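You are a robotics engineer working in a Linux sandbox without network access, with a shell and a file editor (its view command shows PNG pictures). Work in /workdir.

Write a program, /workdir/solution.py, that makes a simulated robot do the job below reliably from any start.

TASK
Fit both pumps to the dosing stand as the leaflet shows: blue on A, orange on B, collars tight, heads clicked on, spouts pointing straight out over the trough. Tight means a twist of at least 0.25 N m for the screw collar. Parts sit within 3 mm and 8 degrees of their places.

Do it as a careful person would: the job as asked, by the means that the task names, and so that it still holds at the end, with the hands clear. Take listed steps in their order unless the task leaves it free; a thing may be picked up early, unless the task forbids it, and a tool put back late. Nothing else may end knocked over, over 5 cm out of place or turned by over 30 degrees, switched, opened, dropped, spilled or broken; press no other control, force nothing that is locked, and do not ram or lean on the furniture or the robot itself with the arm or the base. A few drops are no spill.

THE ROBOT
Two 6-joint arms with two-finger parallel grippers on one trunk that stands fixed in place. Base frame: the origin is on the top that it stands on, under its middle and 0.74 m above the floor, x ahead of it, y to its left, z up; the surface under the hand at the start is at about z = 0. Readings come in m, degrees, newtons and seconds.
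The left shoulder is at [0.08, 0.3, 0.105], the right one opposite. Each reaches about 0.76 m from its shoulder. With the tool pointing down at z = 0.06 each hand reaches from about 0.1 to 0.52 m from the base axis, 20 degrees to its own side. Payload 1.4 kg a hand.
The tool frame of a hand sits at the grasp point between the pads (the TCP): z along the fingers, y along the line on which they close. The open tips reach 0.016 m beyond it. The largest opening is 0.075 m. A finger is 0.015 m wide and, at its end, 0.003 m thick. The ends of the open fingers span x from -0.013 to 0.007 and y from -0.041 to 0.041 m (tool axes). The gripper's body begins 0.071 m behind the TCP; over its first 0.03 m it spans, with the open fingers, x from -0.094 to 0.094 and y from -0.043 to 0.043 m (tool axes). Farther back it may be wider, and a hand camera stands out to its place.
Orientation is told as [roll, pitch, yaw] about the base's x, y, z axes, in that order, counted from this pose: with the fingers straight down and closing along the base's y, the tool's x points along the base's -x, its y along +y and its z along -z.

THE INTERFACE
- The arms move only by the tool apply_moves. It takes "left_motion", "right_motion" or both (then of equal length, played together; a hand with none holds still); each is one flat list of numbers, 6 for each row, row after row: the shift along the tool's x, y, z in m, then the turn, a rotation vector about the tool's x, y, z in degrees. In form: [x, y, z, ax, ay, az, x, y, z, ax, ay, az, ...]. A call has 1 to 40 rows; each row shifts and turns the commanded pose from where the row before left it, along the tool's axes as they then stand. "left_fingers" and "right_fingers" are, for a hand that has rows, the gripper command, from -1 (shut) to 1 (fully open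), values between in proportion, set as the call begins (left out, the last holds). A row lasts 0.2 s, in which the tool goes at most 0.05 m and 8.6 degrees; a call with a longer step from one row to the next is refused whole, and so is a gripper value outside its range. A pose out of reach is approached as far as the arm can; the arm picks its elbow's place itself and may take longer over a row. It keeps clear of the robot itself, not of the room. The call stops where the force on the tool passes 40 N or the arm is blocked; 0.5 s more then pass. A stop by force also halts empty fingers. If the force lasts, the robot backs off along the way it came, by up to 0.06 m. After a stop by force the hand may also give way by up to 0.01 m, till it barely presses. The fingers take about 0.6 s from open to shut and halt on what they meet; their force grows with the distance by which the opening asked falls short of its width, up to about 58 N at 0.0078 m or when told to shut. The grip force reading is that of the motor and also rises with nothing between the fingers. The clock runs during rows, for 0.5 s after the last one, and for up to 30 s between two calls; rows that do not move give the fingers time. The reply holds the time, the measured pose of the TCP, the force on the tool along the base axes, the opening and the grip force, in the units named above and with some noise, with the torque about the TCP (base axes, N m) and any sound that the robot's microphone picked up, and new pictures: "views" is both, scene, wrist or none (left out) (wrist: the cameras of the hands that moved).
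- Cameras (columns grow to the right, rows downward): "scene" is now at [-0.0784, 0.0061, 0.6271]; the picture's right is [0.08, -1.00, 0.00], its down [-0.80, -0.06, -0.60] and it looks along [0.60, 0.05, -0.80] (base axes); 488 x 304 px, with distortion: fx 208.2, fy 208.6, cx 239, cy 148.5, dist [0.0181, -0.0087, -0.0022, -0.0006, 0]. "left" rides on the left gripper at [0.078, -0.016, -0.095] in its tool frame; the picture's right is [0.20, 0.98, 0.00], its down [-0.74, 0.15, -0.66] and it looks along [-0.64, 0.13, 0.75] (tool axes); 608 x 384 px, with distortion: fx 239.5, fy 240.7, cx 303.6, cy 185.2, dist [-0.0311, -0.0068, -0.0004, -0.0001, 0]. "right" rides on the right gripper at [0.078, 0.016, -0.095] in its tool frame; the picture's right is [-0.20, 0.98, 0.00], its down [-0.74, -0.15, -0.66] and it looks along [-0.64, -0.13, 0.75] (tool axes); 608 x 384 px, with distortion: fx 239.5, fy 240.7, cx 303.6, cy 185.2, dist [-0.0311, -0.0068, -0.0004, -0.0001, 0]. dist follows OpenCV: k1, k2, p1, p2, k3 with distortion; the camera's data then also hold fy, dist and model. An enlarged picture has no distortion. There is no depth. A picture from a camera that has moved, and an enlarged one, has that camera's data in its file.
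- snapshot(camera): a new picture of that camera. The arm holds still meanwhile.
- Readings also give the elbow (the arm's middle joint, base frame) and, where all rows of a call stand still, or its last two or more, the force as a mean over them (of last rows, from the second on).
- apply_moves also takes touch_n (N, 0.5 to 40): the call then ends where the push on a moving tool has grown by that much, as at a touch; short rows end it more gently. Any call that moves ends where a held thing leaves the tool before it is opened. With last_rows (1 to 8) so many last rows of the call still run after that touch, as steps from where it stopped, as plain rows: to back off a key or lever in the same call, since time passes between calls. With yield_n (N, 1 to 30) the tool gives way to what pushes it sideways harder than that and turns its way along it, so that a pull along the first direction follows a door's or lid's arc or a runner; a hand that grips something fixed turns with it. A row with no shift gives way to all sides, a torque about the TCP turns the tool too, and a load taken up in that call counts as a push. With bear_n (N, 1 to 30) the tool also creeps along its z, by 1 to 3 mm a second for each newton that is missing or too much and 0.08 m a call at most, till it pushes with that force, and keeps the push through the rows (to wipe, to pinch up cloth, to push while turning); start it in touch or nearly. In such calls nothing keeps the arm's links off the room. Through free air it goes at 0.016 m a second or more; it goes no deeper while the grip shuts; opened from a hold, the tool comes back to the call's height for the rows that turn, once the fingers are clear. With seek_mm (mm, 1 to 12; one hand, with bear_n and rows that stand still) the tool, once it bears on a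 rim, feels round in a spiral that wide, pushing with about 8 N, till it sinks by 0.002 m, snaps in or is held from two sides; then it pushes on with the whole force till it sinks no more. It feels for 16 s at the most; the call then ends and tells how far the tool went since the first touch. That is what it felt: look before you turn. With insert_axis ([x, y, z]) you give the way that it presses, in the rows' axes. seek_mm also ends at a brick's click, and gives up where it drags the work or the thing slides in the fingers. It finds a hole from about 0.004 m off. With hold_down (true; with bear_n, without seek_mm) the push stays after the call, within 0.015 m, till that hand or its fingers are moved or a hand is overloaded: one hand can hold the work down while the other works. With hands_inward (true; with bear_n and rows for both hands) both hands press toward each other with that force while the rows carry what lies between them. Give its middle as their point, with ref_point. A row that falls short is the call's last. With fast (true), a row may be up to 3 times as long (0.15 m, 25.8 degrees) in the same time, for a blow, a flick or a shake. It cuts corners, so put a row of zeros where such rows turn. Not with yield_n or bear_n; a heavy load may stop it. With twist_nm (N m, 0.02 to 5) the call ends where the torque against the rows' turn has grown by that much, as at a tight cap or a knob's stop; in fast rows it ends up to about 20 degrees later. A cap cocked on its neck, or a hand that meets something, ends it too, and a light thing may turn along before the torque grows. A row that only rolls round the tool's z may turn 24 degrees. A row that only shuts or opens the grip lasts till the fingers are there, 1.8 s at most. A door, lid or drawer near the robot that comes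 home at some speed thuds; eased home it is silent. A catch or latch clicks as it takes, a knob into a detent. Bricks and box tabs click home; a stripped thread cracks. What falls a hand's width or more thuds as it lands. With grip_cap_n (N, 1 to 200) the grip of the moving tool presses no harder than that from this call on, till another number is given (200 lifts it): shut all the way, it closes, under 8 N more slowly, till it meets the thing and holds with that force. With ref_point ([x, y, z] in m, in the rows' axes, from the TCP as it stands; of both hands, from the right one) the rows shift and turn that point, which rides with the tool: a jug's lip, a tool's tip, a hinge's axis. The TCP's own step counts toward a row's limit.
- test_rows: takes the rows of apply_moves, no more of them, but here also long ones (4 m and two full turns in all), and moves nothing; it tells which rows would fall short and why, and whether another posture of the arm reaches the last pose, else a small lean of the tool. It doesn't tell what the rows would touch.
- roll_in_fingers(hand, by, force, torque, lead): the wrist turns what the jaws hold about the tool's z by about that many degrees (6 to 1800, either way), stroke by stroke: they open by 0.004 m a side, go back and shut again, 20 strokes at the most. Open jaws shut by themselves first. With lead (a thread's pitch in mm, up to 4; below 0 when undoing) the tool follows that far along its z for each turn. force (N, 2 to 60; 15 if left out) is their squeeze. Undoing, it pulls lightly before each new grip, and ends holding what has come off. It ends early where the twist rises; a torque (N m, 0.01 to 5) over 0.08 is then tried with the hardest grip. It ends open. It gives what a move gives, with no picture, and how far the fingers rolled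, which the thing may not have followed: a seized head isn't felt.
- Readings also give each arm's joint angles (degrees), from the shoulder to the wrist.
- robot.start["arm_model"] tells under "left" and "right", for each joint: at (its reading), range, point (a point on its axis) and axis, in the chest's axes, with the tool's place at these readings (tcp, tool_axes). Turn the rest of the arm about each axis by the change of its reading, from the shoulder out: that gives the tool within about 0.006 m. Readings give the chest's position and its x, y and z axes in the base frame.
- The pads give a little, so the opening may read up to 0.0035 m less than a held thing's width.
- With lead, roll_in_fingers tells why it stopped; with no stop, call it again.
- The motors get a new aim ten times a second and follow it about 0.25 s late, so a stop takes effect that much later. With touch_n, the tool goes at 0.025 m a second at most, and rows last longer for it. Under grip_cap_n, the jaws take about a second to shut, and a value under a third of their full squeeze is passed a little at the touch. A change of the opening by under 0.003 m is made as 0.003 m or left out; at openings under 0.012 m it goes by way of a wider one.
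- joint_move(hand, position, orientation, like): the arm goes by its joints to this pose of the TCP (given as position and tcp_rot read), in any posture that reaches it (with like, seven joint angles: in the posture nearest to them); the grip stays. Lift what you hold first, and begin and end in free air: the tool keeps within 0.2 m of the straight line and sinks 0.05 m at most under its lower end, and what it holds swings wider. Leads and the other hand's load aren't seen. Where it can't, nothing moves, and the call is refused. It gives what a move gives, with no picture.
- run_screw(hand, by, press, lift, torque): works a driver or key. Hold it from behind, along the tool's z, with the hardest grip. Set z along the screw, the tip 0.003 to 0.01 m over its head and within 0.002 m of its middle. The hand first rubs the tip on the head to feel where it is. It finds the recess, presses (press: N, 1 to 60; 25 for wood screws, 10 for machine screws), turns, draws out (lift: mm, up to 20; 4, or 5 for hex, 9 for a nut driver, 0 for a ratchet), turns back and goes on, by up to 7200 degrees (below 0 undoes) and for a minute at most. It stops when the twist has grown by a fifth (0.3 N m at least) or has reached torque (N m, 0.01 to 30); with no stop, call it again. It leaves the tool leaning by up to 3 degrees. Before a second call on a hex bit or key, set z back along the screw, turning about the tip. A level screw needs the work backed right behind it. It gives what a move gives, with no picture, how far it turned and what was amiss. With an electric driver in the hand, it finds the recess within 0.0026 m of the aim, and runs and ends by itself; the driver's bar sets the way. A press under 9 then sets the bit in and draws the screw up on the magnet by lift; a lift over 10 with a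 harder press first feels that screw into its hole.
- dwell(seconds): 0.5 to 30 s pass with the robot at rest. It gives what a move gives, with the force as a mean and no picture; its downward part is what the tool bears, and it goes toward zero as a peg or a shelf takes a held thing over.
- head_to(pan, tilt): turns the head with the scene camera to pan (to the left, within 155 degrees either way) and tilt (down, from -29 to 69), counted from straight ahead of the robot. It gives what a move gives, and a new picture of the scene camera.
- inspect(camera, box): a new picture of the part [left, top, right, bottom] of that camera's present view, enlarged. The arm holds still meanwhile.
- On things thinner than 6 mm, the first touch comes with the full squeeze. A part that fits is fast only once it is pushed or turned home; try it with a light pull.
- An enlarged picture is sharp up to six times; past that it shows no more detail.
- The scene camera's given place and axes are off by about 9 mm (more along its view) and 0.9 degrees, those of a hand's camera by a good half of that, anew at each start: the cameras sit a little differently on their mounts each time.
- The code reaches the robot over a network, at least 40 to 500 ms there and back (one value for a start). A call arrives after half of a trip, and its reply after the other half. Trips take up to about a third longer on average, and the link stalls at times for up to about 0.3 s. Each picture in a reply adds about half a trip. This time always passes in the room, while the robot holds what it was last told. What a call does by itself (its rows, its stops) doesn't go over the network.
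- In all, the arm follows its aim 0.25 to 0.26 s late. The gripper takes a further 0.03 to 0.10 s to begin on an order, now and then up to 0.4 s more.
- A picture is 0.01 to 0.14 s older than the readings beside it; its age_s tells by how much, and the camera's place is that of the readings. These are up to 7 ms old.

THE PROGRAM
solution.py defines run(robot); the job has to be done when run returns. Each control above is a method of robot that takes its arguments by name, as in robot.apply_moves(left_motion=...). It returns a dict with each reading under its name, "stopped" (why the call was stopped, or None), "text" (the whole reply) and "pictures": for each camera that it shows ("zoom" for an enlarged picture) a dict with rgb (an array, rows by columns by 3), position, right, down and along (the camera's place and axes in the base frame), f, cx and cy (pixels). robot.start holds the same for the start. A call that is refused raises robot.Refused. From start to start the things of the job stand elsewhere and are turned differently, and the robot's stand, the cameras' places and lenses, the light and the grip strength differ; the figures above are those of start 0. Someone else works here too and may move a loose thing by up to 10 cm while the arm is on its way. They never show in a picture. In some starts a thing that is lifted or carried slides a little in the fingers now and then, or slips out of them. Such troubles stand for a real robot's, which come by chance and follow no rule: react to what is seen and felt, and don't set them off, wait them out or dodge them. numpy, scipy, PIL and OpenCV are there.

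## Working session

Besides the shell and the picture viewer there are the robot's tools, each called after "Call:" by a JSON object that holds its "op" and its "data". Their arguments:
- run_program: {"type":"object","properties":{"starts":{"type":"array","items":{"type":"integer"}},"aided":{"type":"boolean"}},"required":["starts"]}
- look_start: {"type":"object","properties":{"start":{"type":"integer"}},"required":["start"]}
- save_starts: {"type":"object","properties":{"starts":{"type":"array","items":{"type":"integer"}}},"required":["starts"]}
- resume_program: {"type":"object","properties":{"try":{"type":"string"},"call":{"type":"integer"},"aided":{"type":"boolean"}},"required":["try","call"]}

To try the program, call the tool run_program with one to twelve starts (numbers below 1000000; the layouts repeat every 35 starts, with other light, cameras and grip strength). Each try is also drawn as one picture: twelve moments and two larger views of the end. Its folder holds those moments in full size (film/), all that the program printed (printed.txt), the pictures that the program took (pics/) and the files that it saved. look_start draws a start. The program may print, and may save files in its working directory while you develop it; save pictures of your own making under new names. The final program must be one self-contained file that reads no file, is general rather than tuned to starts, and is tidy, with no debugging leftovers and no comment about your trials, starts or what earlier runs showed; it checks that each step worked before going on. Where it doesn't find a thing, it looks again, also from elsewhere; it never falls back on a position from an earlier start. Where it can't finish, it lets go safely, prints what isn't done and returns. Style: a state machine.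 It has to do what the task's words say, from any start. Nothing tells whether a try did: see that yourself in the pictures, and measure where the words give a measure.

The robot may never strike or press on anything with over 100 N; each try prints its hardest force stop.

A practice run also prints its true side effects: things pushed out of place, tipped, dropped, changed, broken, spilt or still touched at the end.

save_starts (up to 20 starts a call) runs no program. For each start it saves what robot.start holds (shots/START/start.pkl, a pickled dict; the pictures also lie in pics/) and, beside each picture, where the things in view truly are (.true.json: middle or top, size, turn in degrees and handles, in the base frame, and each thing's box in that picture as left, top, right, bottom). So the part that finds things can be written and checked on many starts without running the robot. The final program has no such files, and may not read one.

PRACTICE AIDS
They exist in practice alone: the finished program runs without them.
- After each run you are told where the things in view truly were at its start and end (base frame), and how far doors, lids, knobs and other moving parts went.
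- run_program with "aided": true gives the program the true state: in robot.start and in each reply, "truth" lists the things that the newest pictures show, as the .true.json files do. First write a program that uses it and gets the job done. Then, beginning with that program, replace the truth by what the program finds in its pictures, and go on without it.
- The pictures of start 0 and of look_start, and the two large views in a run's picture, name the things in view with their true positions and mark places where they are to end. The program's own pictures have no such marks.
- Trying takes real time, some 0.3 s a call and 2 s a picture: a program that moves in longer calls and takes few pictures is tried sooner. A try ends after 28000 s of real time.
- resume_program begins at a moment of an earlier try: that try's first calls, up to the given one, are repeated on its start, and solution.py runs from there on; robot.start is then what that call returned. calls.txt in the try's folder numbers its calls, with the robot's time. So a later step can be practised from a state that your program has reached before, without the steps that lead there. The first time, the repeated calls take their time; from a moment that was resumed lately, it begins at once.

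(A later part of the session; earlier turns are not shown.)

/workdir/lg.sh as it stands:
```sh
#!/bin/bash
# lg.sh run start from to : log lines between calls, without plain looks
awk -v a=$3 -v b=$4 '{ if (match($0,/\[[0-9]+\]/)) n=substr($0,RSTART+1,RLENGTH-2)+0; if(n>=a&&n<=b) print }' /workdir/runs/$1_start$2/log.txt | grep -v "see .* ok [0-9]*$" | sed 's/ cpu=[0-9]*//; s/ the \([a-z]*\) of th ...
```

```bash
cd /workdir && cat src/60_planner.py src/25_models.py
```

```text
# ---------------------------------------------------------------- choosing grips and ways

PAD = np.array([-3, 0, 8]) * MM    # The point of the tool that a part's axis is to pass through.
SLACK = 10 * MM                    # How much wider than a part the jaws stand while they pass it.
HOVER = 45 * MM
COLLAR_WIDTH = 47.4 * MM
EASY_UP = tool_pose(np.zeros(3), 0.0, 15 * DEG)[2, :3]    # What points up, in the axes of a tool at ease.


class Grips:
    """All ways to hold a part by one of its cylinders: poses of the tool on the part, by lean and azimuth."""

    LEANS = np.arange(-176, 177, 8) * DEG
    AZIMUTHS = np.arange(0, 360, 10) * DEG

    def __init__(self, middle, width, best_lean, cost=0.0, for_fitting=True):
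        self.middle, self.width, self.for_fitting = middle, width * MM, for_fitting
        self.tools = middle @ tool_pose(np.zeros(3), self.AZIMUTHS, self.LEANS[:, None]) @ frame(origin=-PAD)
        leans = self.LEANS[:, None] + 0 * self.AZIMUTHS
        self.costs = cost + np.minimum(((np.abs(leans) / DEG - best_lean) / 36) ** 2, 3) + 0.7 * (leans < 0)


@functools.cache
def grips_of(kind):
    if kind.name == 'barrel':
        return [Grips(shift(z=28 * MM), 14.8, 60), Grips(shift(z=41 * MM), 14.8, 60, 0.4),
                Grips(shift(z=17 * MM), 14.8, 60, 0.4), Grips(shift(z=-24 * MM), 23, 80, 0.4, False),
                Grips(shift(z=-66 * MM), 7.5, 80, 2.0, False)]
    if kind.name == 'collar':
        return [Grips(shift(z=15 * MM), 47.4, 24), Grips(shift(z=6 * MM), 47.4, 24, 0.0, False)]
    if kind.name == 'ring':
        return [Grips(shift(z=max(kind.height - 8 * MM, 13.8 * MM)), 26, 24)]
    return [Grips(shift(z=20 * MM), 36, 24), Grips(shift(z=27 * MM), 36, 50, 1.5),
            Grips(shift(z=6 * MM), 29.5, 70, 1.5), Grips(shift(z=1 * MM), 29.5, 70, 2.0)]


def postures_of(part):
    """The poses that a part may equally be said to have; a round one gets its x in a vertical plane."""
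    pose = part.pose
    if not part.kind.round:
        return [pose]
    pose = pose @ spin(EZ, heading(pose[2]))
    flipped = pose @ shift(z=part.kind.height + 0.5 * MM) @ spin(EX, np.pi)
    return [p for p in (pose, flipped) if p[2, 2] > -0.5] if part.kind.name == 'ring' else [pose]


def backed_off(tools, distance):
    """Tool poses moved as straight up as the open jaws allow."""
    closing = tools[..., :3, 1]
    return frame(origin=unit(EZ - closing * closing[..., 2:]) * distance) @ tools


def ways_up(kind):
    """For each way in which a part may be set down, the directions in it that can then point up."""
    if kind.name == 'head':
        return [rest[2:] for rest, _, _ in kind.rests[:3]]
    rolls = spin(EZ, Grips.AZIMUTHS)[:, :3, :3]
    if kind.name == 'barrel':
        return [rolls @ kind.rests[0][0][2]]
    return [EZ[None], -EZ[None] if kind.name == 'ring' else rolls @ EX]


class Plan:
    """Which arm takes a part that has this pose, and the tool's pose on the part."""

    def __init__(self, cost, arm, pose, grips, tool):
        self.cost, self.arm, self.pose, self.grips, self.tool = cost, arm, pose, grips, tool


class Planner:
    def __init__(self, scene):
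        self.scene = scene

    def rate(self, arm, ways, opening, but=()):
        """The cost of passing through a few tool poses (first axis), for many choices; endless if impossible."""
        choices = ways.shape[1:-2]
        ways = ways.reshape(len(ways), -1, 4, 4)
        costs = np.full(ways.shape[1], np.inf)
        postures = arm.postures(ways)
        room = joint_room(postures).min(0) / DEG
        able = np.flatnonzero((room > 2.5) & (ways[..., 2, 2].max(0) < 0.3))
        if len(able):
            centres, radii = arm.balls(postures[:, able], opening)
            wanted = np.minimum(1.1 * MM + 1.1 * radii, 14 * MM)
            share = np.minimum(self.scene.clearance(centres, radii, but) / wanted, 1).min(0)
            reach = length(ways[0, able, :2, 3] - arm.mounting[:2, 3])
            cost = (6 * (1 - share.min(1)) ** 2 + 0.5 * ((1 - share) ** 2).sum(1)
                    + (np.maximum(12 - room[able], 0) / 6) ** 2 + (np.maximum(reach - 0.35, 0) / 0.2) ** 2
                    + 0.25 * postures[0, able, 4] ** 2 + 0.05 * postures[0, able, 5] ** 2)
            costs[able] = np.where(share.min(1) > 0.25, cost, np.inf)
        return costs.reshape(choices)

    def rate_picks(self, arm, part, pose, grips, wanted):
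        """The cost of each wanted grip on a part that lies so."""
        tools = grips.tools[wanted]
        balls = jaw_balls(grips.width + 1.5 * MM)
        gaps = [block.distance(np.eye(4), carry(tools, balls[:, :3])) - balls[:, 3] for block in part.kind.blocks]
        wanted = wanted.copy()
        wanted[wanted] = (np.min(gaps, (0, 2)) > 0) & (np.abs((pose @ tools)[:, 2, 1]) < 0.66)
        tools = pose @ grips.tools[wanted]
        costs = np.full(wanted.shape, np.inf)
        if len(tools):
            with part.supposed(pose):
                ways = np.array([backed_off(tools, distance) for distance in (0, 15 * MM, HOVER)])
                costs[wanted] = self.rate(arm, ways, grips.width + SLACK) + 3 * tools[:, 2, 1] ** 2
        return costs + grips.costs

    def rate_seating(self, arm, part, tools, step, opening):
        """The cost of bringing a part down to its seat, which these tool poses have it in."""
        ways = np.array([shift(z=height) @ tools for height in np.linspace(0, step.entry + 10 * MM, 4)])
        return self.rate(arm, ways, opening, [part])

    def seatings(self, part, step):
        """For each arm and set of grips, what fitting the part costs with each grip."""
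        result = []
        for arm, grips in itertools.product(self.scene.arms, grips_of(part.kind)):
            if grips.for_fitting:
                costs = self.rate_seating(arm, part, step.seat @ grips.tools, step, grips.width + SLACK)
                if part.kind.round:
                    costs = costs.min(1, keepdims=True) + np.zeros(costs.shape)
                result.append((arm, grips, costs))
        return result

    def direct(self, part, poses, seatings):
        """The best plan that fits a part without setting it down, if there is one."""
        plans = []
        for (arm, grips, seating), pose in itertools.product(seatings, poses):
            if np.isfinite(seating).any():
                costs = self.rate_picks(arm, part, pose, grips, np.isfinite(seating)) + seating
                plans.append(Plan(costs.min(), arm, pose, grips, grips.tools.reshape(-1, 4, 4)[costs.argmin()]))
        return min((plan for plan in plans if np.isfinite(plan.cost)), key=lambda plan: plan.cost, default=None)

    def picks(self, part):
        """All plans that take a part up, whether or not they can fit it."""
        plans = []
        for arm, grips, pose in itertools.product(self.scene.arms, grips_of(part.kind), postures_of(part)):
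            costs = self.rate_picks(arm, part, pose, grips, np.ones(grips.costs.shape, bool))
            able = np.isfinite(costs)
            plans += [Plan(cost, arm, pose, grips, tool) for cost, tool in zip(costs[able], grips.tools[able])]
        return plans

    def layings(self, part, plan, up):
        """Where a part, so held, can be set down with that side up: cost, pose at letting go, and at rest."""
        easy = plan.tool[:3, :3] @ EASY_UP
        tilt = np.clip(angle_between(up, easy) - 25 * DEG, 0, 30 * DEG) * (abs(up[2]) > 0.9)
        resting = frame(aligning(up, EZ))
        held = spin(unit(np.cross(resting[:3, :3] @ easy, EZ)), tilt) @ resting
        x, y, yaw = grid(np.arange(0.14, 0.5, 0.04), np.arange(-0.52, 0.53, 0.04), np.arange(0, 360, 30) * DEG).T
        places = shift(x, y) @ spin(EZ, yaw)
        cloud = part.kind.cloud - part.kind.anchor
        footprint = carry(resting, cloud)[::len(cloud) // 20] * (1, 1, 0)
        footprint = carry(places, footprint + unit(footprint) * 12 * MM)
        ground = self.scene.ground(footprint)
        room = self.scene.clearance(footprint + EZ * (ground[..., None] + 25 * MM), 0.0, [part]).min(1)
        places = (shift(z=ground[:, 0]) @ places)[(np.ptp(ground, axis=1) == 0) & (room > 21 * MM)]
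        held, resting = (places @ shift(z=-carry(pose, cloud)[:, 2].min()) @ pose @ frame(origin=-part.kind.anchor)
                         for pose in (held, resting))
        ways = np.array([backed_off(held @ plan.tool, distance) for distance in (MM, HOVER)])
        costs = (plan.cost + self.rate(plan.arm, ways, plan.grips.width + SLACK, [part]) + (tilt / (20 * DEG)) ** 2
                 + 2 * length(held[:, :2, 3] - part.pose[:2, 3]))
        return [(costs[k], plan, held[k], resting[k]) for k in np.flatnonzero(np.isfinite(costs))]

    def aside(self, part, plans, seatings):
        """Of these plans, the best for setting a part down where it can be taken better: cost, plan and poses."""
        layings = []
        for arm, ups in itertools.product(self.scene.arms, ways_up(part.kind)):
            ranked = []
            for plan in plans:
                angles = angle_between(ups, plan.tool[:3, :3] @ EASY_UP)
                if plan.arm is arm and angles.min() < 85 * DEG:
                    ranked.append((plan.cost + (angles.min() / (20 * DEG)) ** 2, plan, ups[angles.argmin()]))
            for _, plan, up in sorted(ranked, key=lambda entry: entry[0])[:3]:
                layings += self.layings(part, plan, up)
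        layings.sort(key=lambda laying: laying[0])
        best = (np.inf, None, None, None)
        for cost, plan, held, resting in layings[:40] + layings[40::1 + len(layings) // 120]:
            if cost + 1 < best[0]:
                onward = self.direct(part, [resting], seatings)
                cost += onward.cost if onward else 40 - 10 * resting[2, 2]
                best = min(best, (cost, plan, held, resting), key=lambda laying: laying[0])
        return best

    def vantage(self, arms):
        """The arm, and the pose for it, whose camera shows most of what has been seen least."""
        x, y, z, azimuth, lean = grid([0.15, 0.25, 0.35, 0.45], np.arange(-0.05, 0.5, 0.1), [0.19, 0.23],
                                      np.arange(-150, 151, 30) * DEG, np.array([-10, 10, 25]) * DEG).T
        choices = []
        for arm in arms:
            poses = tool_pose(np.stack([x, y * arm.side, z], 1), azimuth, lean)
            poses = poses[joint_room(arm.postures(poses)) > 8 * DEG]
            postures = arm.postures(poses)
            for pose in poses[(self.gaps(arm, postures) > 35 * MM) & (np.abs(postures[:, 4]) < 30 * DEG)]:
                seen = self.scene.in_sight(arm.camera, pose @ arm.camera.local)
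                choices.append((self.scene.unseen[seen].sum(), arm, pose))
        return max(choices, key=lambda choice: choice[0])[1:]

    def way_up(self, arm):
        """The pose to which a hand best lifts what it has just taken."""
        start = arm.tool.pose
        ends = frame(origin=np.vstack([np.zeros(3), circle(10 * MM, 0, 8)])) @ backed_off(start, HOVER)
        gaps = [self.gaps(arm, arm.postures(np.array([blend(start, end, share) for end in ends])))
                for share in (0.4, 0.7, 1.0)]
        return ends[np.argmax(np.where(joint_room(arm.postures(ends)) > 0, np.minimum(gaps, 6 * MM).sum(0), -1))]

    def stroke(self, collar, step):
        """The arm that best turns a collar, and the tool poses of one clockwise stroke, seen from the neck."""
        grips = grips_of(collar.kind)[0]
        seat = frame(self.scene.stand.pose[:3, :3], step.seat[:3, 3])
        choices = []
        for arm in self.scene.arms:
            ways = np.array([shift(z=height) @ seat @ grips.tools for height in (0, 10 * MM, 30 * MM, 55 * MM)])
            costs = self.rate(arm, ways, COLLAR_WIDTH + SLACK, [collar]) + grips.costs
            for count in range(3, 14):
                worst = np.max([np.roll(costs, k, 1) for k in range(count + 1)], 0) + 20 / count
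                lean, first = np.unravel_index(worst.argmin(), worst.shape)
                choices.append((worst.min(), arm, grips.tools[lean, first - np.arange(count + 1)]))
        cost, arm, tools = min(choices, key=lambda choice: choice[0])
        if np.isinf(cost):
            raise Setback('neither hand can turn the collar')
        return arm, tools

    def route(self, arm, goal):
        """Postures, one for each row, that take an arm and its load clear of everything to a posture."""
        stops = [arm.joints, goal]
        for end in (arm.joints, goal):
            lifts = np.vstack([grid([0], [0], [0.03, 0.07, 0.11, 0.16]), circle(0.035, 0.015, 5), circle(0.05, 0.09, 5)])
            stops += list(arm.postures(frame(origin=lifts) @ arm.links(end)[-1]))
            stops += [end - (0, back, raised, 0, 0, 0) for back, raised in ((0.1, 0.1), (0.1, 0.3), (0.3, 0.3),
                                                                            (0.45, -0.2), (0.2, 0.7))]
            stops.append(np.array([end[0], -0.2, 1.25, 1.2, 0.5 * end[4], 0.7 * end[5]]))
        stops = stops[:2] + [stop for stop in stops[2:] if joint_room(stop) > 2 * DEG]
        if joint_room(goal) > 0:
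            for berth, widening in ((15 * MM, 0.12), (5 * MM, 0.03), (2 * MM, 0.0)):
                path = self.path(arm, stops, berth, widening)
                if path:
                    return np.vstack([[*self.leg(a, b, 1.0), b] for a, b in zip(path, path[1:])])
        raise Setback(f'the {arm.name} arm has no free way')

    def path(self, arm, stops, berth, widening):
        """The best way over these stops from the first to the second; its berth widens from what the ends have."""
        ends = np.array(stops[:2])
        places, margins = arm.links(ends)[-1][:, None, :3, 3], self.gaps(arm, ends)[:, None] - 2 * MM
        queue, done = [(0.0, 0.0, True, [0])], set()
        while queue:
            _, cost, checked, path = heapq.heappop(queue)
            here = stops[path[-1]]
            if path[-1] in done:
                continue
            if not checked:
                leg = self.leg(stops[path[-2]], here, 0.4)
                gaps = self.gaps(arm, leg)
                needed = (margins + widening * length(arm.links(leg)[-1][:, :3, 3] - places)).min(0)
                if (gaps > np.minimum(needed, berth)).all():
                    cost += effort(stops[path[-2]], here) * np.mean((np.maximum(25 - gaps / MM, 0) / 10) ** 2)
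                    heapq.heappush(queue, (cost + effort(here, stops[1]), cost, True, path))
            elif path[-1] == 1:
                return [stops[k] for k in path]
            else:
                done.add(path[-1])
                for k in set(range(len(stops))) - done:
                    further = cost + effort(here, stops[k]) + 0.5
                    heapq.heappush(queue, (further + effort(stops[k], stops[1]), further, False, path + [k]))
        return None

    @staticmethod
    def leg(start, end, stride):
        count = 1 + int(effort(start, end) / stride)
        return np.linspace(start, end, count + 1)[1:]

    def gaps(self, arm, postures):
        """For each posture, how near the arm or its load comes to anything."""
        centres, radii = arm.balls(postures, arm.opening)
        if arm.load:
            points = carry(arm.links(postures)[-1] @ arm.load.local, arm.load.kind.cloud)
            centres, radii = np.hstack([centres, points]), np.append(radii, np.zeros(points.shape[1]))
        return self.scene.clearance(centres, radii, [arm.load]).min(1)


def effort(start, end):
    """About how many rows lie between two postures."""
    step = np.abs(end - start)
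    turning = length([step[0] + step[5], step[4], (end - start)[1:4].sum()])
    return max(turning / (6 * DEG), length(step * (0.45, 0.45, 0.35, 0.24, 0.17, 0.05)) / (30 * MM))
# ---------------------------------------------------------------- the things of the job (sizes in mm)

BOARD_TOP = 8 * MM
NECKS = {BLUE: np.array([-56.1, 30.1, 114]) * MM, ORANGE: np.array([64.0, 30.1, 114]) * MM}
TO_TROUGH = -EY


class Kind:
    """A kind of thing: its mesh, the blocks that enclose it, and how it may come to lie.

    Each rest is a rotation, the number of headings worth trying with it, and how unusual it is.
    A part's z is its axis, pointing up when it is fitted.
    """

    def __init__(self, name, paint, shape, blocks, rests=()):
        self.name, self.paint, self.shape, self.blocks, self.rests = name, paint, shape, blocks, rests
        self.round = name in ('barrel', 'collar', 'ring')
        self.anchor = shape.points[shape.paints[:, 0] == paint].mean(0)
        self.height = shape.corners[:, 2].max()
        self.cloud = shape.points[np.unique(np.rint(shape.points / (6 * MM)), axis=0, return_index=True)[1]]


def tipped(axis, degrees):
    return turn(axis * degrees * DEG)


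def stand_kind():
    quarter = np.linspace(0, np.pi / 2, 5)
    wall = ([(9.1 * (1 - np.sin(a)), 15.3 - 9.2 * np.cos(a)) for a in quarter]
            + [(9.1 * (1 - np.cos(a)), 89.0 + 9.2 * np.sin(a)) for a in quarter])
    lofts = [(slab(120, 74.8, 0, [(0, 0), (0, 5.1)]), BLACK),
             (slab(104, 28, 0, [(0, 5), (0, 15)], (0, -41, 0)), UNSEEN)]
    blocks = [Block(120, 75, 0, 0, 6), Block(107, 30, 0, 0, 18, (0, -41, 0))]
    for paint, half in ((BLUE, 52.5), (ORANGE, 37.5)):
        at = NECKS[paint] / MM * (1, 1, 0)
        lofts += [(slab(half, 37.5, 9.2, wall, at), [UNSEEN] * 5 + [WHITE] * 6),
                  (lathe([(17.9, 98), (17.9, 113.9), (12.3, 113.9), (12.3, 98)], at), WHITE)]
        blocks += [Block(half, 37.5, 9, 0, 98, at), drum(18.5, 90, 114, at)]
    return Kind('stand', BLACK, Shape(lofts, 2.5), blocks)


def board_kind(side):
    tube, peg = (45 * side, 50, 0), (-45 * side, 60, 0)
    lofts = [(slab(94.4, 99.7, 0, [(0, 0), (0, 7)]), GREY),
             (lathe([(16.3, 7), (16.3, 110), (12.3, 110), (12.3, 8), (0, 8)], tube), GREY),
             (lathe([(3.7, 7), (3.7, 14), (0, 14)], peg), GREY)]
    return Kind('board', GREY, Shape(lofts, 2.5),
                [Block(95, 100, 0, -20, 8), drum(16.5, 0, 110, tube), drum(4, 0, 15, peg)])


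def leaflet_kind():
    slope, middle = tipped(EX, 60.3), (0, -19.5, 133.4)
    sheet = slab(211, 151.2, 0, [(0, -1), (0, 0)]) @ slope.T + middle
    return Kind('leaflet', WHITE, Shape([(sheet, WHITE)], 4), [Block(211, 152, 0, -40, 0, middle, slope)])


def barrel_kind(paint):
    profile = [(0, -96.6), (3.75, -96.6), (3.75, -52), (4.8, -52), (11.5, -40), (11.5, 0), (16.4, 0), (16.4, 3.2),
               (7.35, 3.2), (7.35, 49.8), (4.5, 49.8), (4.5, 58.8), (0, 58.8)]
    shape = Shape([(lathe(profile), [WHITE] * 5 + [paint] * 5 + [WHITE] * 2)])
    return Kind('barrel', paint, shape,
                [drum(4, -97, -50), drum(11.5, -48, 0), drum(16.5, 0, 3), drum(7.5, 0, 50), drum(4.6, 50, 59.5)],
                [(tipped(EY, 84), 48, 0), (np.eye(3), 1, 0.03)])


def collar_kind():
    profile = [(8.35, 17.8), (19, 17.8), (19, 0.5), (23.6, 0.5), (23.6, 19.5), (8.35, 19.5), (8.35, 17.8), (8.4, 17.8)]
    return Kind('collar', BLACK, Shape([(lathe(profile), BLACK)], 1.2), [drum(24, 0, 20)],
                [(np.eye(3), 1, 0), (tipped(EY, 17), 8, 0), (tipped(EY, 180), 1, 0.04), (tipped(EY, 90), 24, 0.1)])


def ring_kind(paint, height):
    top = height - 0.5
    profile = [(8.3, height / 2), (8.3, 0.5), (12.85, 0.5), (12.85, top), (8.3, top), (8.3, height / 2)]
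    return Kind('ring', paint, Shape([(lathe(profile), paint)], 1.0), [drum(13, 0, height)],
                [(np.eye(3), 1, 0), (tipped(EY, 30), 12, 0.02), (tipped(EY, 90), 25, 0.01)])


def head_kind(paint):
    profile = [(0, 9), (5.2, 9), (5.2, 0.2), (14.75, 0.2), (14.75, 21.3), (17.3, 23), (17.85, 24.7), (17.5, 26),
               (15.5, 27), (0, 27)]
    spout = pipe([(13, 17.8, 4.6), (63, 15.9, 4.6), (66, 13.8, 4.5), (68.6, 4.5, 4.5)])
    return Kind('head', paint, Shape([(lathe(profile), paint), (spout, paint)], 1.2),
                [drum(15, 0, 22), drum(18, 22, 27), drum(4.7, 10, 70, (0, 0, 18.3), tipped(EY, 92.3)),
                 drum(4.7, 4, 15, (68, 0, 0))],
                [(np.eye(3), 48, 0), (tipped(EX, 83), 48, 0.02), (tipped(EX, -83), 48, 0.02),
                 (tipped(EX, 180), 48, 0.05)])
```

```bash
cd /workdir && cat p1.py; ./lg.sh 020 1 520 760 170
```

```text
def press(self):
    arm=self.arm
    for force in range(13, 32, 3):
        reply = arm.push(self.tool_over_seat(3 * MM), self.point_of_part(0.0), force)
        log('push',force,where(self))
        if 'snap' in reply['text']: break
    P=self.tool_over_seat(self.height())
    for F in (0,-3,-6,0):
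        arm.push(P, self.point_of_part(0.0), F); a=where(self); self.watch(); log('pull',F,a,'seen',where(self))
    if self.step.paint==ORANGE:
        axis = inverse(arm.tool.pose) @ self.part.pose
        for k in range(6):
            arm.send([arm.aim @ axis @ spin(EZ, -3 * DEG) @ inverse(axis)]); self.watch(False); log('turn',k,where(self),arm.moment*100)
            if abs(arm.moment[2])>0.6: break
    return self.release
Job.press=press
 [525] see left f757 ok 1 blue head[-0.9 -0.1 0.6 -0.6 -0.1]
[525] t=876 CARRY blue head ps [-225.7 209.7 -112.8 -0.1 0.7 174.7] w 34.2 F [-0.6 0.4 -2.8]
 [528] see left f240 ok 11 blue barrel[-0.6 -0.3 -0.9 0.1 -0.1] collar[-0.6 -0.3 -0.8 0.2 0. ] orange ring[-0.6 -0.2 -0.7 0.6 -0.2]
[528] t=885 FIT_HEAD blue head ps [1.5 -0.3 18.9 0.2 0.5 -0.4] w 34.2 F [-1.3 -0.4 0.7]
 [537] settle x5 tol 0.5 [-0. -0. 0.9] F [2.6 -2.8 2.5]
 [538] felt miss [-0.1 -0.7 2.5] ps [1. 0. 7.6 0.3 -0.6 0.1] w 33.8 F [-0.1 -1.4 2.2]
[542] t=896 PRESS blue head ps [0.1 0.3 6.4 0.1 -0.4 0.2] w 33.8 F [-2.1 1.8 5.9]
push 13 ps [1.4 -0.4 4.2 0.1 -0.1 0.2] w 33.8 F [0.7 -1.1 13.6]
push 16 ps [1.4 -0.3 3.7 0.1 -0.1 0.2] w 33.8 F [0.1 0. 15.3]
 [545] apply_moves {} heard: snap
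push 19 ps [1.1 -0.3 -0.1 0.1 0.1 0.2] w 33.8 F [-1.3 1.5 14.8]
 [547] see left f403 ok 11 blue barrel[0.8 -0.5 0.3 0. -0.2] orange barrel[1. -0.5 0.4 0. -0.2] collar[0.9 -0.5 0.4 0. -0.1] collar[1.1 -0.5 0.4 0.1 -0.2] blue ring[0.8 -
pull 0 ps [1.6 -0.5 0.7 -0. -0.3 0.2] w 33.8 F [-0.6 0.2 0.8] seen part-seat [-0.1 0.2 0.7 -0.3 -0.1 0.2] w 33.8 F [-0.6 0.2 0.8]
pull -3 ps [1.1 -0.4 0.7 -0.4 -0.1 0.1] w 33.8 F [0.3 1. -3.3] seen part-seat [-0.1 0.1 0.8 -0.2 -0.2 0.2] w 33.8 F [0.3 1. -3.3]
pull -6 ps [0.9 -0.1 0.6 -0.2 -0.1 0.1] w 33.8 F [-0.5 1.7 -7. ] seen part-seat [-0.2 0.1 0.8 -0.1 -0.1 0.1] w 33.8 F [-0.5 1.7 -7. ]
pull 0 ps [0.7 0.4 0.3 0.2 -0.1 0. ] w 33.8 F [-0.3 0.2 -2.2] seen part-seat [-0.1 0.2 0.7 0.1 -0.4 0. ] w 33.8 F [-0.3 0.2 -2.2]
[557] t=906 RELEASE blue head ps [-0.1 0.2 0.7 0.1 -0.4 0. ] w 33.8 F [-0.3 0.2 -2.2]
PRINT Setback with blue head: a pose is out of reach
[559] t=910 RECOVER blue head ps [0. 0. -0. -0. -0. 0.] w 45.8 F [0.2 0.1 0.5]
 [562] felt miss [-0.1 -1.4 -1. ] ps [0. 0. -0. -0. -0. 0.] w 56.0 F [-1.3 2.9 -2.7]
[562] t=914 REVIEW blue head ps [0. 0. -0. -0. -0. 0.] w 56.0 F [-1.3 2.9 -2.7]
 [568] see scene f522 ok 11 blue head[-0.1 0.1 0.3 -1.4 -0.9]
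[569] t=922 CHOOSE blue head ps [0. 0.1 0.1 -1.7 -1.2 -0.4] w 56.0 F [-0.4 -0.8 1.4]
[569] t=922 TAKE_COLLAR blue head ps [0. 0.1 0.1 -1.7 -1.2 -0.4] w 56.0 F [-0.4 -0.8 1.4]
 [572] see left f486 ok 8 blue barrel[0.5 -0.9 -0.7 0.1 -0.1] collar[0.6 -0.9 -0.7 0.1 -0.1] collar[0.9 -0.9 -0.4 0.1 -0.1] blue ring[0.5 -0.9 -0.7 0.1 -0.1] blue head[0.
[574] t=935 SCREW blue head ps [0. 0. 0.9 -0.5 -0.9 -0.1] w 56.0 F [4.5 -0.7 3.5]
 [583] settle x6 tol 1.2 [-2. 0.4 -1. ] F [-1.2 -0.4 -1.2]
[586] t=955 SCREW blue head ps [-0. 0.1 0.7 -0.2 -0.6 0.2] w 57.2 F [-2.1 0.2 -1.9]
 [587] see left f378 ok 10 blue head[-0.1 0.2 0.1 -1.4 0.2]
 [589] see left f396 ok 11 blue barrel[0. 1.4 -0.6 0.1 -0.3] orange barrel[-0.6 1.4 -0.5 0.1 -0.3] collar[0.1 1.4 -0.6 0.1 -0.3] collar[-0.5 1.4 -0.4 0.1 -0.2] blue ring[
 [597] settle x8 tol 1.2 [-1.8 0.5 -1.1] F [-2.4 3.7 -3.8]
[600] t=977 SCREW blue head ps [-0. 0.2 1.1 -2.1 1.4 -0.1] w 57.0 F [-2.4 0.8 -2.5]
 [601] see left f377 ok 10 blue head[0.4 0. -0. -0.6 1.8]
 retraced blue head [-0.5 -0.4 0.9 -10. 3.1 -17.3]
 [603] see left f393 ok 11 blue barrel[0.6 0.7 -0.3 0.1 -0.3] collar[0.7 0.7 -0.2 0.1 -0.3] blue head[-0.1 0.3 0.7 -9.9 2.8]
PRINT Setback with blue head: something holds the left hand back
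[606] t=985 RECOVER blue head ps [-0.2 -0.1 2.6 -13.3 5.8 -17.1] w 56.8 F [-1.7 3.3 -1.6]
 [609] felt miss [3. -2.3 0.9] ps [-0.2 -0.1 2.6 -13.3 5.8 -17.1] w 67.0 F [-0.5 2.4 -3. ]
 [610] felt miss [2.6 -1.5 1.6] ps [-0.2 -0.1 2.6 -13.3 5.8 -17.1] w 67.0 F [-0.5 2.2 -3.1]
[610] t=990 REVIEW blue head ps [-0.2 -0.1 2.6 -13.3 5.8 -17.1] w 67.0 F [-0.5 2.2 -3.1]
[617] t=999 CHOOSE blue head ps [-0.6 -0.1 2.9 -13.8 5.2 -16.7] w 67.0 F [-0.5 -2. -3. ]
[617] t=999 TAKE_COLLAR blue head ps [-0.6 -0.1 2.9 -13.8 5.2 -16.7] w 67.0 F [-0.5 -2. -3. ]
 [620] see left f521 ok 7 blue head[0. -0.6 -0.5 0.5 -0.5]
 retraced blue head [0.7 -0.3 0. -1.6 -4.4 9.1]
 [621] see scene f1380 ok 5 blue head[0.7 -0.3 0.1 -1.6 -4.4]
[622] t=1013 SCREW blue head ps [-0.1 -0.5 3. -15.2 1.5 -7.3] w 57.2 F [0.6 -1.3 2.9]
 [625] see left f376 ok 10 collar[-0. 1. -0.2 0.1 -0.2] collar[-0.6 0.9 0.1 0.2 -0.2] orange ring[-0.7 0.9 0.1 0.2 -0.2]
 [633] settle x8 tol 1.2 [0. -2.1 0.4] F [0.8 0.2 2. ]
[636] t=1032 SCREW blue head ps [-0.3 -0.3 2.7 -14.5 2.4 -5.9] w 58.0 F [-2.6 -0.5 -1. ]
 retraced blue head [2.2 0.8 0.8 23.2 4.5 1.7]
 [637] see left f367 ok 10 blue barrel[-0.7 1. -0.6 0.2 0.1] orange barrel[-0.9 1. -0.1 0.2 0.1] collar[-0.8 1. -0.5 0.2 0.1] collar[-0.9 1. -0.1 0.2 0.1] blue ring[-0.7 
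 retraced blue head [-2.4 -0.2 0.2 -25.7 7.8 -30. ]
 [639] see left f400 ok 11 blue barrel[0.6 1.1 -0.2 0.1 -0.3] orange barrel[-0.1 1.1 0. 0.1 -0.3] collar[0.7 1.1 -0.2 0.1 -0.3] collar[0. 1.1 -0. 0.1 -0.2] blue ring[0.6 
 [643] settle x4 tol 1.2 [2.7 -8.6 2. ] F [-0.3 3.1 -3.7]
PRINT Setback with blue head: something holds the left hand back
[643] t=1042 RECOVER blue head ps [-0.4 0.4 3.6 -18.2 16.9 -33. ] w 58.0 F [-0.3 3.1 -3.7]
 [646] felt miss [0.5 2.9 -2.7] ps [-0.4 0.4 3.6 -18.2 16.9 -33. ] w 68.0 F [0. 1.5 -3. ]
[646] t=1045 REVIEW blue head ps [-0.4 0.4 3.6 -18.2 16.9 -33. ] w 68.0 F [0. 1.5 -3. ]
 [653] see scene f522 ok 11 blue head[-0.5 1.5 0.4 -0.1 0. ]
[654] t=1055 CHOOSE blue head ps [0.2 1.9 3.4 -18.8 16.6 -35.1] w 68.0 F [0.2 -2.5 -1.9]
[654] t=1055 TAKE_COLLAR blue head ps [0.2 1.9 3.4 -18.8 16.6 -35.1] w 68.0 F [0.2 -2.5 -1.9]
 [657] see left f607 ok 6 MISS ['blue head']
 retraced blue head [0.1 -1.5 0.9 -5.6 0.4 26.5]
 [658] see scene f1352 ok 7 blue head[0.1 -1.5 0.9 -5.6 0.4]
[659] t=1069 SCREW blue head ps [-0.2 0.9 4.8 -19.4 22.3 -8.3] w 58.0 F [3.4 -1.6 3.7]
 [660] see left f369 ok 10 blue head[1.4 -1.2 1.5 0.6 -2.1]
 [662] see left f358 ok 11 blue head[-1. -0.2 -0.9 -0.2 1.5]
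PRINT Setback with blue head: something holds the left hand back
[665] t=1076 RECOVER blue head ps [0.3 0.5 6.1 -19.1 21.9 -7.5] w 58.0 F [-1.3 -1.7 1.3]
 [668] felt miss [-0.2 0.2 -1.6] ps [0.3 0.5 6.1 -19.1 21.9 -7.5] w 68.0 F [-0.5 2.7 -4.3]
[668] t=1080 REVIEW blue head ps [0.3 0.5 6.1 -19.1 21.9 -7.5] w 68.0 F [-0.5 2.7 -4.3]
[676] t=1090 CHOOSE blue head ps [0.1 0.4 6.1 -19.3 22. -8. ] w 68.0 F [0.3 -2.4 -3.4]
[676] t=1090 TAKE_COLLAR blue head ps [0.1 0.4 6.1 -19.3 22. -8. ] w 68.0 F [0.3 -2.4 -3.4]
 [679] see left f551 ok 7 blue head[0.6 -0.8 -0.4 0.2 0.1]
[681] t=1103 SCREW blue head ps [0.1 0.3 6.2 -19.2 22.2 -8.1] w 58.0 F [2.6 -0.8 3.3]
 [682] see left f372 ok 10 blue head[0.2 -0. 0.4 0.1 -1.1]
 [684] see left f361 ok 11 blue head[-0.5 0.3 -0.5 -0. 0.8]
 [687] apply_moves {'twist_nm': 0.25} heard: pop
[688] t=1116 SCREW blue head ps [0.2 0.3 6.1 -19. 22.1 -7.6] w 57.6 F [-1.4 0.5 -1.1]
 retraced blue head [-1.2 -1.4 2.2 34.4 12.4 10.1]
 [689] see left f359 ok 10 blue head[-1.5 -1. 2.1 34.5 12.5]
 retraced blue head [0.7 -0. 0.5 -28.4 -3.6 -41.5]
 [691] see left f366 ok 11 blue head[0.5 -0.2 0.3 -28.3 -3.6]
[697] t=1132 SCREW blue head ps [0.6 -0.3 9. -22.4 34.5 -37.9] w 57.4 F [-2.3 -0.1 -2.1]
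 [698] see left f366 ok 8 MISS ['blue head']
PRINT Setback with blue head: not found where expected: blue head
[698] t=1132 RECOVER blue head ps [0.6 -0.3 9. -22.4 34.5 -37.9] w 57.4 F [-2.3 -0.1 -2.1]
 [701] felt miss [-0.3 1. -0.4] ps [0.6 -0.3 9. -22.4 34.5 -37.9] w 67.4 F [-1.9 1.7 -2.4]
[701] t=1136 REVIEW blue head ps [0.6 -0.3 9. -22.4 34.5 -37.9] w 67.4 F [-1.9 1.7 -2.4]
 [707] see scene f522 ok 10 MISS ['blue head']
 [707] see scene f522 ok 8 MISS ['blue head']
 retraced blue head [0.5 -9.1 -3.7 36.9 -2.3 24.4]
 [708] see scene f254 ok 10 blue head[0.5 -9.2 -3.7 36.9 -2.3]
[708] t=1144 CHOOSE blue head ps [-5.6 -7.8 10.8 18.3 22.2 -23.1] w 67.4 F [-0.3 -2.9 -4.3]
[708] t=1144 TAKE_COLLAR blue head ps [-5.6 -7.8 10.8 18.3 22.2 -23.1] w 67.4 F [-0.3 -2.9 -4.3]
 [711] see left f573 ok 7 blue head[2.8 7.8 -2.3 21.3 -7. ]
 [712] see scene f1525 ok 3 MISS ['blue head']
[713] t=1158 SCREW blue head ps [-0.7 -0.3 9.9 36.9 11.5 -30.9] w 57.4 F [2.2 -1.1 5.2]
 [714] see left f387 ok 8 blue head[0.9 0.2 -0.6 3. 1.7]
 [716] see left f360 ok 9 MISS ['blue head']
 [721] settle x5 tol 1.2 [-0.8 -0.2 0.8] F [1.1 2.1 -5.2]
[724] t=1176 SCREW blue head ps [-0.1 -0.6 9.5 40.1 12.4 -31.4] w 57.2 F [-2.1 1. -2.6]
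 [725] see left f367 ok 7 MISS ['blue head']
 retraced orange ring [1.5 -1.4 1.7 -17.1 -25.1 -0. ]
 [727] see left f365 ok 9 MISS ['blue head'] orange ring[1.4 -1.5 1.5 -17.1 -25.2]
[730] t=1189 SCREW blue head ps [-0.1 -0.6 9.5 40.1 12.4 -31.4] w 57.2 F [-0.2 0.2 0.4]
 [731] see left f378 ok 7 MISS ['blue head']
 [733] see left f366 ok 9 MISS ['blue head'] orange ring[-0.2 -2.4 1.4 1.2 -0.6]
[736] t=1202 SCREW blue head ps [-0.1 -0.6 9.5 40.1 12.4 -31.4] w 57.0 F [-2.2 0.7 -2.9]
 [737] see left f363 ok 7 MISS ['blue head']
 [739] see left f364 ok 9 MISS ['blue head'] orange ring[0.2 -3.4 0.3 -0.2 0.3]
[742] t=1215 SCREW blue head ps [-0.1 -0.6 9.5 40.1 12.4 -31.4] w 57.2 F [-1.7 0.5 0.1]
 [743] see left f372 ok 7 MISS ['blue head'] blue barrel[-0.4 1. -0.2 0.1 0.1] collar[-0.4 1. -0.2 0.1 0. ] collar[-0.6 1. 0.1 0.1 0. ] blue ring[-0.4 1. -0.2 0.1 0. ]
 [745] see left f364 ok 9 MISS ['blue head'] orange ring[0.2 -2.3 0.4 0. 0.6]
[748] t=1230 SCREW blue head ps [-0.1 -0.6 9.5 40.1 12.4 -31.4] w 57.0 F [-1.9 0. -2.2]
 retraced blue head [-1.5 -0.5 -1.1 -1.8 -31.5 -0.8]
 [749] see left f367 ok 7 blue head[-1.9 -0.2 -1.7 -1.7 -31.4]
 [751] see left f359 ok 8 MISS ['collar', 'blue head']
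PRINT Setback with blue head: not found where expected: collar
[751] t=1236 RECOVER blue head ps [-1.6 0.4 9. 28.3 -16.3 -41.7] w 57.0 F [1.5 2.7 -3.1]
 [754] felt miss [-0.6 -0.2 0.2] ps [-1.6 0.4 9. 28.3 -16.3 -41.7] w 67.0 F [-0.6 2.2 -3.7]
[754] t=1240 REVIEW blue head ps [-1.6 0.4 9. 28.3 -16.3 -41.7] w 67.0 F [-0.6 2.2 -3.7]
```

```bash
cd /workdir && cat src/27_robot_model.py src/10_geometry.py
```

```text
# ---------------------------------------------------------------- the robot's build

SIDES = {'left': 1, 'right': -1}
WIDEST = 75 * MM
TOOL_DOWN = frame(np.diag([-1.0, 1.0, -1.0]))
JOINT_LOW = np.array([-148, -88, 2, -88, -88, -118]) * DEG
JOINT_HIGH = np.array([148, 118, 175, 88, 88, 118]) * DEG
JOINT_AXES = np.array([EZ, EY, EY, EY, EX, EZ])
JOINT_STIFFNESS = np.array([80, 80, 80, 40, 10, 10])
JOINT_FRICTION = np.array([0.14, 0.36, 0.42, 0.38, 0.3, 0.3]) * DEG
SHOULDER, UPPER_ARM, FOREARM, WRIST_DROP = (0.02, 0.105), 0.264, (-0.06, 0.245), 0.074
LINKS = [shift(), shift(SHOULDER[0], 0, SHOULDER[1]), shift(z=UPPER_ARM),
         shift(FOREARM[0], 0, FOREARM[1]) @ spin(EY, -np.pi), shift(z=-WRIST_DROP), shift()]
WRIST_TO_TOOL = shift(-0.044, 0, -0.1663) @ TOOL_DOWN
MASSES = [(1.5, 1, (0, 0, 0.13)), (1.0, 2, (-0.05, 0, 0.12)), (0.5, 3, (0.04, 0, -0.05)), (0.4, 4, (0, 0, 0)),
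          (0.7, 5, (0, 0, -0.08))]


def link_poses(joints):
    """The six links and the tool, seen from the arm's foot, for one posture or a stack of them."""
    poses = [np.eye(4)]
    for link, axis, angle in zip(LINKS, JOINT_AXES, np.moveaxis(joints, -1, 0)):
        poses.append(poses[-1] @ link @ spin(axis, angle))
    return np.array(poses[1:] + [poses[-1] @ WRIST_TO_TOOL])


def solve_joints(tool):
    """The posture for a pose of the tool, seen from the arm's foot; out of reach, the elbow gets no number."""
    wrist = tool @ inverse(WRIST_TO_TOOL)
    x, y, z = np.moveaxis(wrist[..., :3, 3], -1, 0)
    swing = np.arctan2(y, x)
    rest = spin(EZ, -swing) @ wrist
    pitch = np.arctan2(rest[..., 0, 2], rest[..., 2, 2])
    out = np.hypot(x, y) - SHOULDER[0] + WRIST_DROP * np.sin(pitch)
    up = z - SHOULDER[1] + WRIST_DROP * np.cos(pitch)
    forearm = np.hypot(*FOREARM)
    cosine = (out ** 2 + up ** 2 - UPPER_ARM ** 2 - forearm ** 2) / (2 * UPPER_ARM * forearm)
    bend = np.arccos(np.where(np.abs(cosine) <= 1, cosine, np.nan))
    shoulder = np.arctan2(out, up) - np.arctan2(forearm * np.sin(bend), UPPER_ARM + forearm * cosine)
    elbow = bend - np.arctan2(*FOREARM)
    return np.stack([swing, shoulder, elbow, pitch + np.pi - shoulder - elbow,
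                     -np.arcsin(np.clip(rest[..., 1, 2], -1, 1)), np.arctan2(rest[..., 1, 0], rest[..., 1, 1])], -1)


def joint_slopes(links):
    """How the tool twists, in its own axes, with each joint."""
    return np.array([transfer(link)[:, 3:] @ axis for link, axis in zip(inverse(links[-1]) @ links, JOINT_AXES)]).T


def joint_room(joints):
    """How far the joint that is nearest to its limit is from it."""
    return np.nan_to_num(np.minimum(joints - JOINT_LOW, JOINT_HIGH - joints).min(-1), nan=-1.0)


def weight_torques(joints):
    """The torque that the arm's own weight puts on each joint."""
    poses = link_poses(joints)
    torques = np.zeros(joints.shape)
    for mass, link, middle in MASSES:
        for k in range(1, link + 1):
            lever = poses[link][..., :3, :] @ (*middle, 1.0) - poses[k][..., :3, 3]
            axis = poses[k][..., :3, :3] @ JOINT_AXES[k]
            torques[..., k] += 9.8 * mass * (axis[..., 1] * lever[..., 0] - axis[..., 0] * lever[..., 1])
    return torques


def tool_pose(position, azimuth, lean):
    """The tool pointing down, then leant so that it points toward that azimuth with its camera below it."""
    return frame(origin=position) @ spin(EZ, azimuth) @ spin(EY, -np.asarray(lean)) @ TOOL_DOWN


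# Sections of a finger, with the jaws shut: z, back and front x, inner and outer y.
FINGER_SECTIONS = np.array([(-66, -60, 7, 3.5, 25), (-47.2, -59.3, 7, 2.4, 21.2), (-12.3, -28, 7, 0.2, 6.8),
                            (16, -6, 5.5, 0, 2.9)])


def finger_kind(side):
    rings = [[(front, outer * side, z), (back, outer * side, z), (back, inner * side, z),
              (front, inner * side, z)][::side] for z, back, front, inner, outer in FINGER_SECTIONS]
    return Kind('finger', BLACK, Shape([(capped(np.array(rings)), [UNSEEN, UNSEEN, BLACK, BLACK, BLACK])], 0.7), [])


def casing(*slabs):
    return Shape([(rings, UNSEEN) for rings in slabs], 50)


def finger_balls():
    """Balls (x, y, z, radius) that fill the finger on the side of positive y."""
    balls = []
    for z in (14.6, 10, 4, -3, -11, -19, -28, -38, -48, -58):
        back, front, inner, outer = (np.interp(z, FINGER_SECTIONS[:, 0], column) for column in FINGER_SECTIONS.T[1:])
        radius = (outer - inner) / 2
        back = -96 if z < -50 else back
        count = 2 + int((front - back - 2 * radius) / (6 + radius))
        balls += [(x, inner + radius, z, radius) for x in np.linspace(back + radius * 0.8, front - radius * 0.8, count)]
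    return np.array(balls) * MM


FINGER_BALLS = finger_balls()
HAND_BALLS = np.vstack([grid([-78, -55, -31, -8], [-30, 0, 30], [-78], [21]),
                        grid([-44], [0], [-110, -140, -170, -200], [41]),
                        grid([20, 38, 56], [-10], [-106], [12]), [(85, -17, -103, 21)]]) * MM
LINK_BALLS = {2: grid([-60], [0], [70, 115, 160, 205, 245], [42]) * MM,
              3: np.array([(25, 0, -35, 42), (45, 0, -74, 42)]) * MM}
PALM = casing(slab(52, 60, 0, [(0, -92), (0, -58)], (-44, 0, 0)))
HAND_CASING = casing(slab(38, 38, 0, [(0, -215), (0, -90)], (-44, 0, 0)),
                     slab(52, 32, 0, [(0, -118), (0, -88)], (48, 0, 0)))
LINK_CASINGS = {0: casing(slab(48, 58, 0, [(0, 0), (0, 145)], (10, 0, 0))),
                1: casing(slab(38, 42, 0, [(0, 0), (0, 225)]), slab(45, 62, 0, [(0, 220), (0, 310)])),
                2: casing(slab(40, 45, 0, [(0, -20), (0, 285)], (-55, 0, 0))),
                3: casing(slab(60, 42, 0, [(0, -112), (0, 35)], (25, 0, 0)))}
FOOTING = casing(*[slab(40, 106, 0, [(0, 0), (0, 8)], (60, y, 0)) for y in (-300, 300)],
                 slab(56, 56, 50, [(0, 0), (0, 20)]), slab(32, 24, 0, [(0, 0), (0, 200)], (-10, 0, 0)))
FOOTING_BLOCKS = [drum(56, 0, 25), Block(70, 35, 30, 0, 700, (-35, 0, 0)),
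                  *[block for y in (-300, 300) for block in (Block(36, 101, 0, 0, 8, (60, y, 0)),
                                                             drum(65, 0, 150, (60, y, 0)))]]


def jaw_balls(opening):
    finger = FINGER_BALLS + (0, opening / 2, 0, 0)
    return np.vstack([finger, finger * (1, -1, 1, 1)])
import contextlib
import functools
import heapq
import itertools

import cv2
import numpy as np
from scipy.linalg import block_diag
from scipy.spatial.transform import Rotation

MM = 0.001
DEG = np.pi / 180
EX, EY, EZ = np.eye(3)


# ---------------------------------------------------------------- frames

def turn(vector):
    return Rotation.from_rotvec(vector).as_matrix()


def turn_of(matrix):
    return Rotation.from_matrix(matrix[..., :3, :3]).as_rotvec()


def frame(rotation=np.eye(3), origin=np.zeros(3)):
    """A pose, or a stack of them."""
    result = np.zeros(np.broadcast_shapes(np.shape(rotation)[:-2], np.shape(origin)[:-1]) + (4, 4))
    result[..., :3, :3], result[..., :3, 3], result[..., 3, 3] = rotation, origin, 1.0
    return result


def shift(x=0.0, y=0.0, z=0.0):
    return frame(origin=np.stack(np.broadcast_arrays(x, y, z), -1))


def spin(axis, angle):
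    across = np.cross(np.eye(3), axis)
    angle = np.asarray(angle)[..., None, None]
    return frame(np.eye(3) + np.sin(angle) * across + (1 - np.cos(angle)) * (across @ across))


def inverse(pose):
    return np.linalg.inv(pose)


def carry(pose, points):
    """Where points of a body lie when it has this pose, or each pose of a stack."""
    origin = pose[:3, 3] if pose.ndim == 2 else pose[..., None, :3, 3]
    return np.asarray(points) @ np.swapaxes(pose[..., :3, :3], -1, -2) + origin


def nudge(twist):
    """The frame of a small shift and turn, given as six numbers."""
    return frame(turn(twist[3:]), twist[:3])


def twist_of(pose):
    return np.concatenate([pose[:3, 3], turn_of(pose)])


def transfer(pose):
    """The matrix that takes a twist in this pose's axes to the same twist in its parent's."""
    result = block_diag(pose[:3, :3], pose[:3, :3])
    result[:3, 3:] = np.cross(pose[:3, 3], pose[:3, :3].T).T
    return result


def length(vector):
    return np.linalg.norm(vector, axis=-1)


def unit(vector):
    vector = np.asarray(vector, float)
    return vector / np.maximum(length(vector), 1e-12)[..., None]


def angle_between(a, b):
    return np.arctan2(length(np.cross(a, b)), np.dot(a, b))


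def aligning(a, b):
    """The least rotation that takes direction a to direction b."""
    return turn(unit(np.cross(a + 1e-6 * EX, b)) * angle_between(a, b))


def heading(vector):
    return np.arctan2(vector[1], vector[0])


def wrapped(angle):
    return (angle + np.pi) % (2 * np.pi) - np.pi


def blend(a, b, share):
    """The pose part of the way from a to b."""
    rotation = a[:3, :3] @ turn(turn_of(inverse(a) @ b) * share)
    return frame(rotation, a[:3, 3] + (b[:3, 3] - a[:3, 3]) * share)


def steps_between(a, b, stride, swing):
    """Poses after a up to b, none farther from the last than this stride and swing."""
    way = twist_of(inverse(a) @ b)
    count = 1 + int(max(length(way[:3]) / stride, length(way[3:]) / swing))
    return [blend(a, b, (k + 1) / count) for k in range(count)]


def on_table(x, y, yaw):
    return frame(turn(EZ * yaw), (x, y, 0.0))


def grid(*lines):
    return np.stack(np.meshgrid(*lines, indexing='ij'), -1).reshape(-1, len(lines))
```

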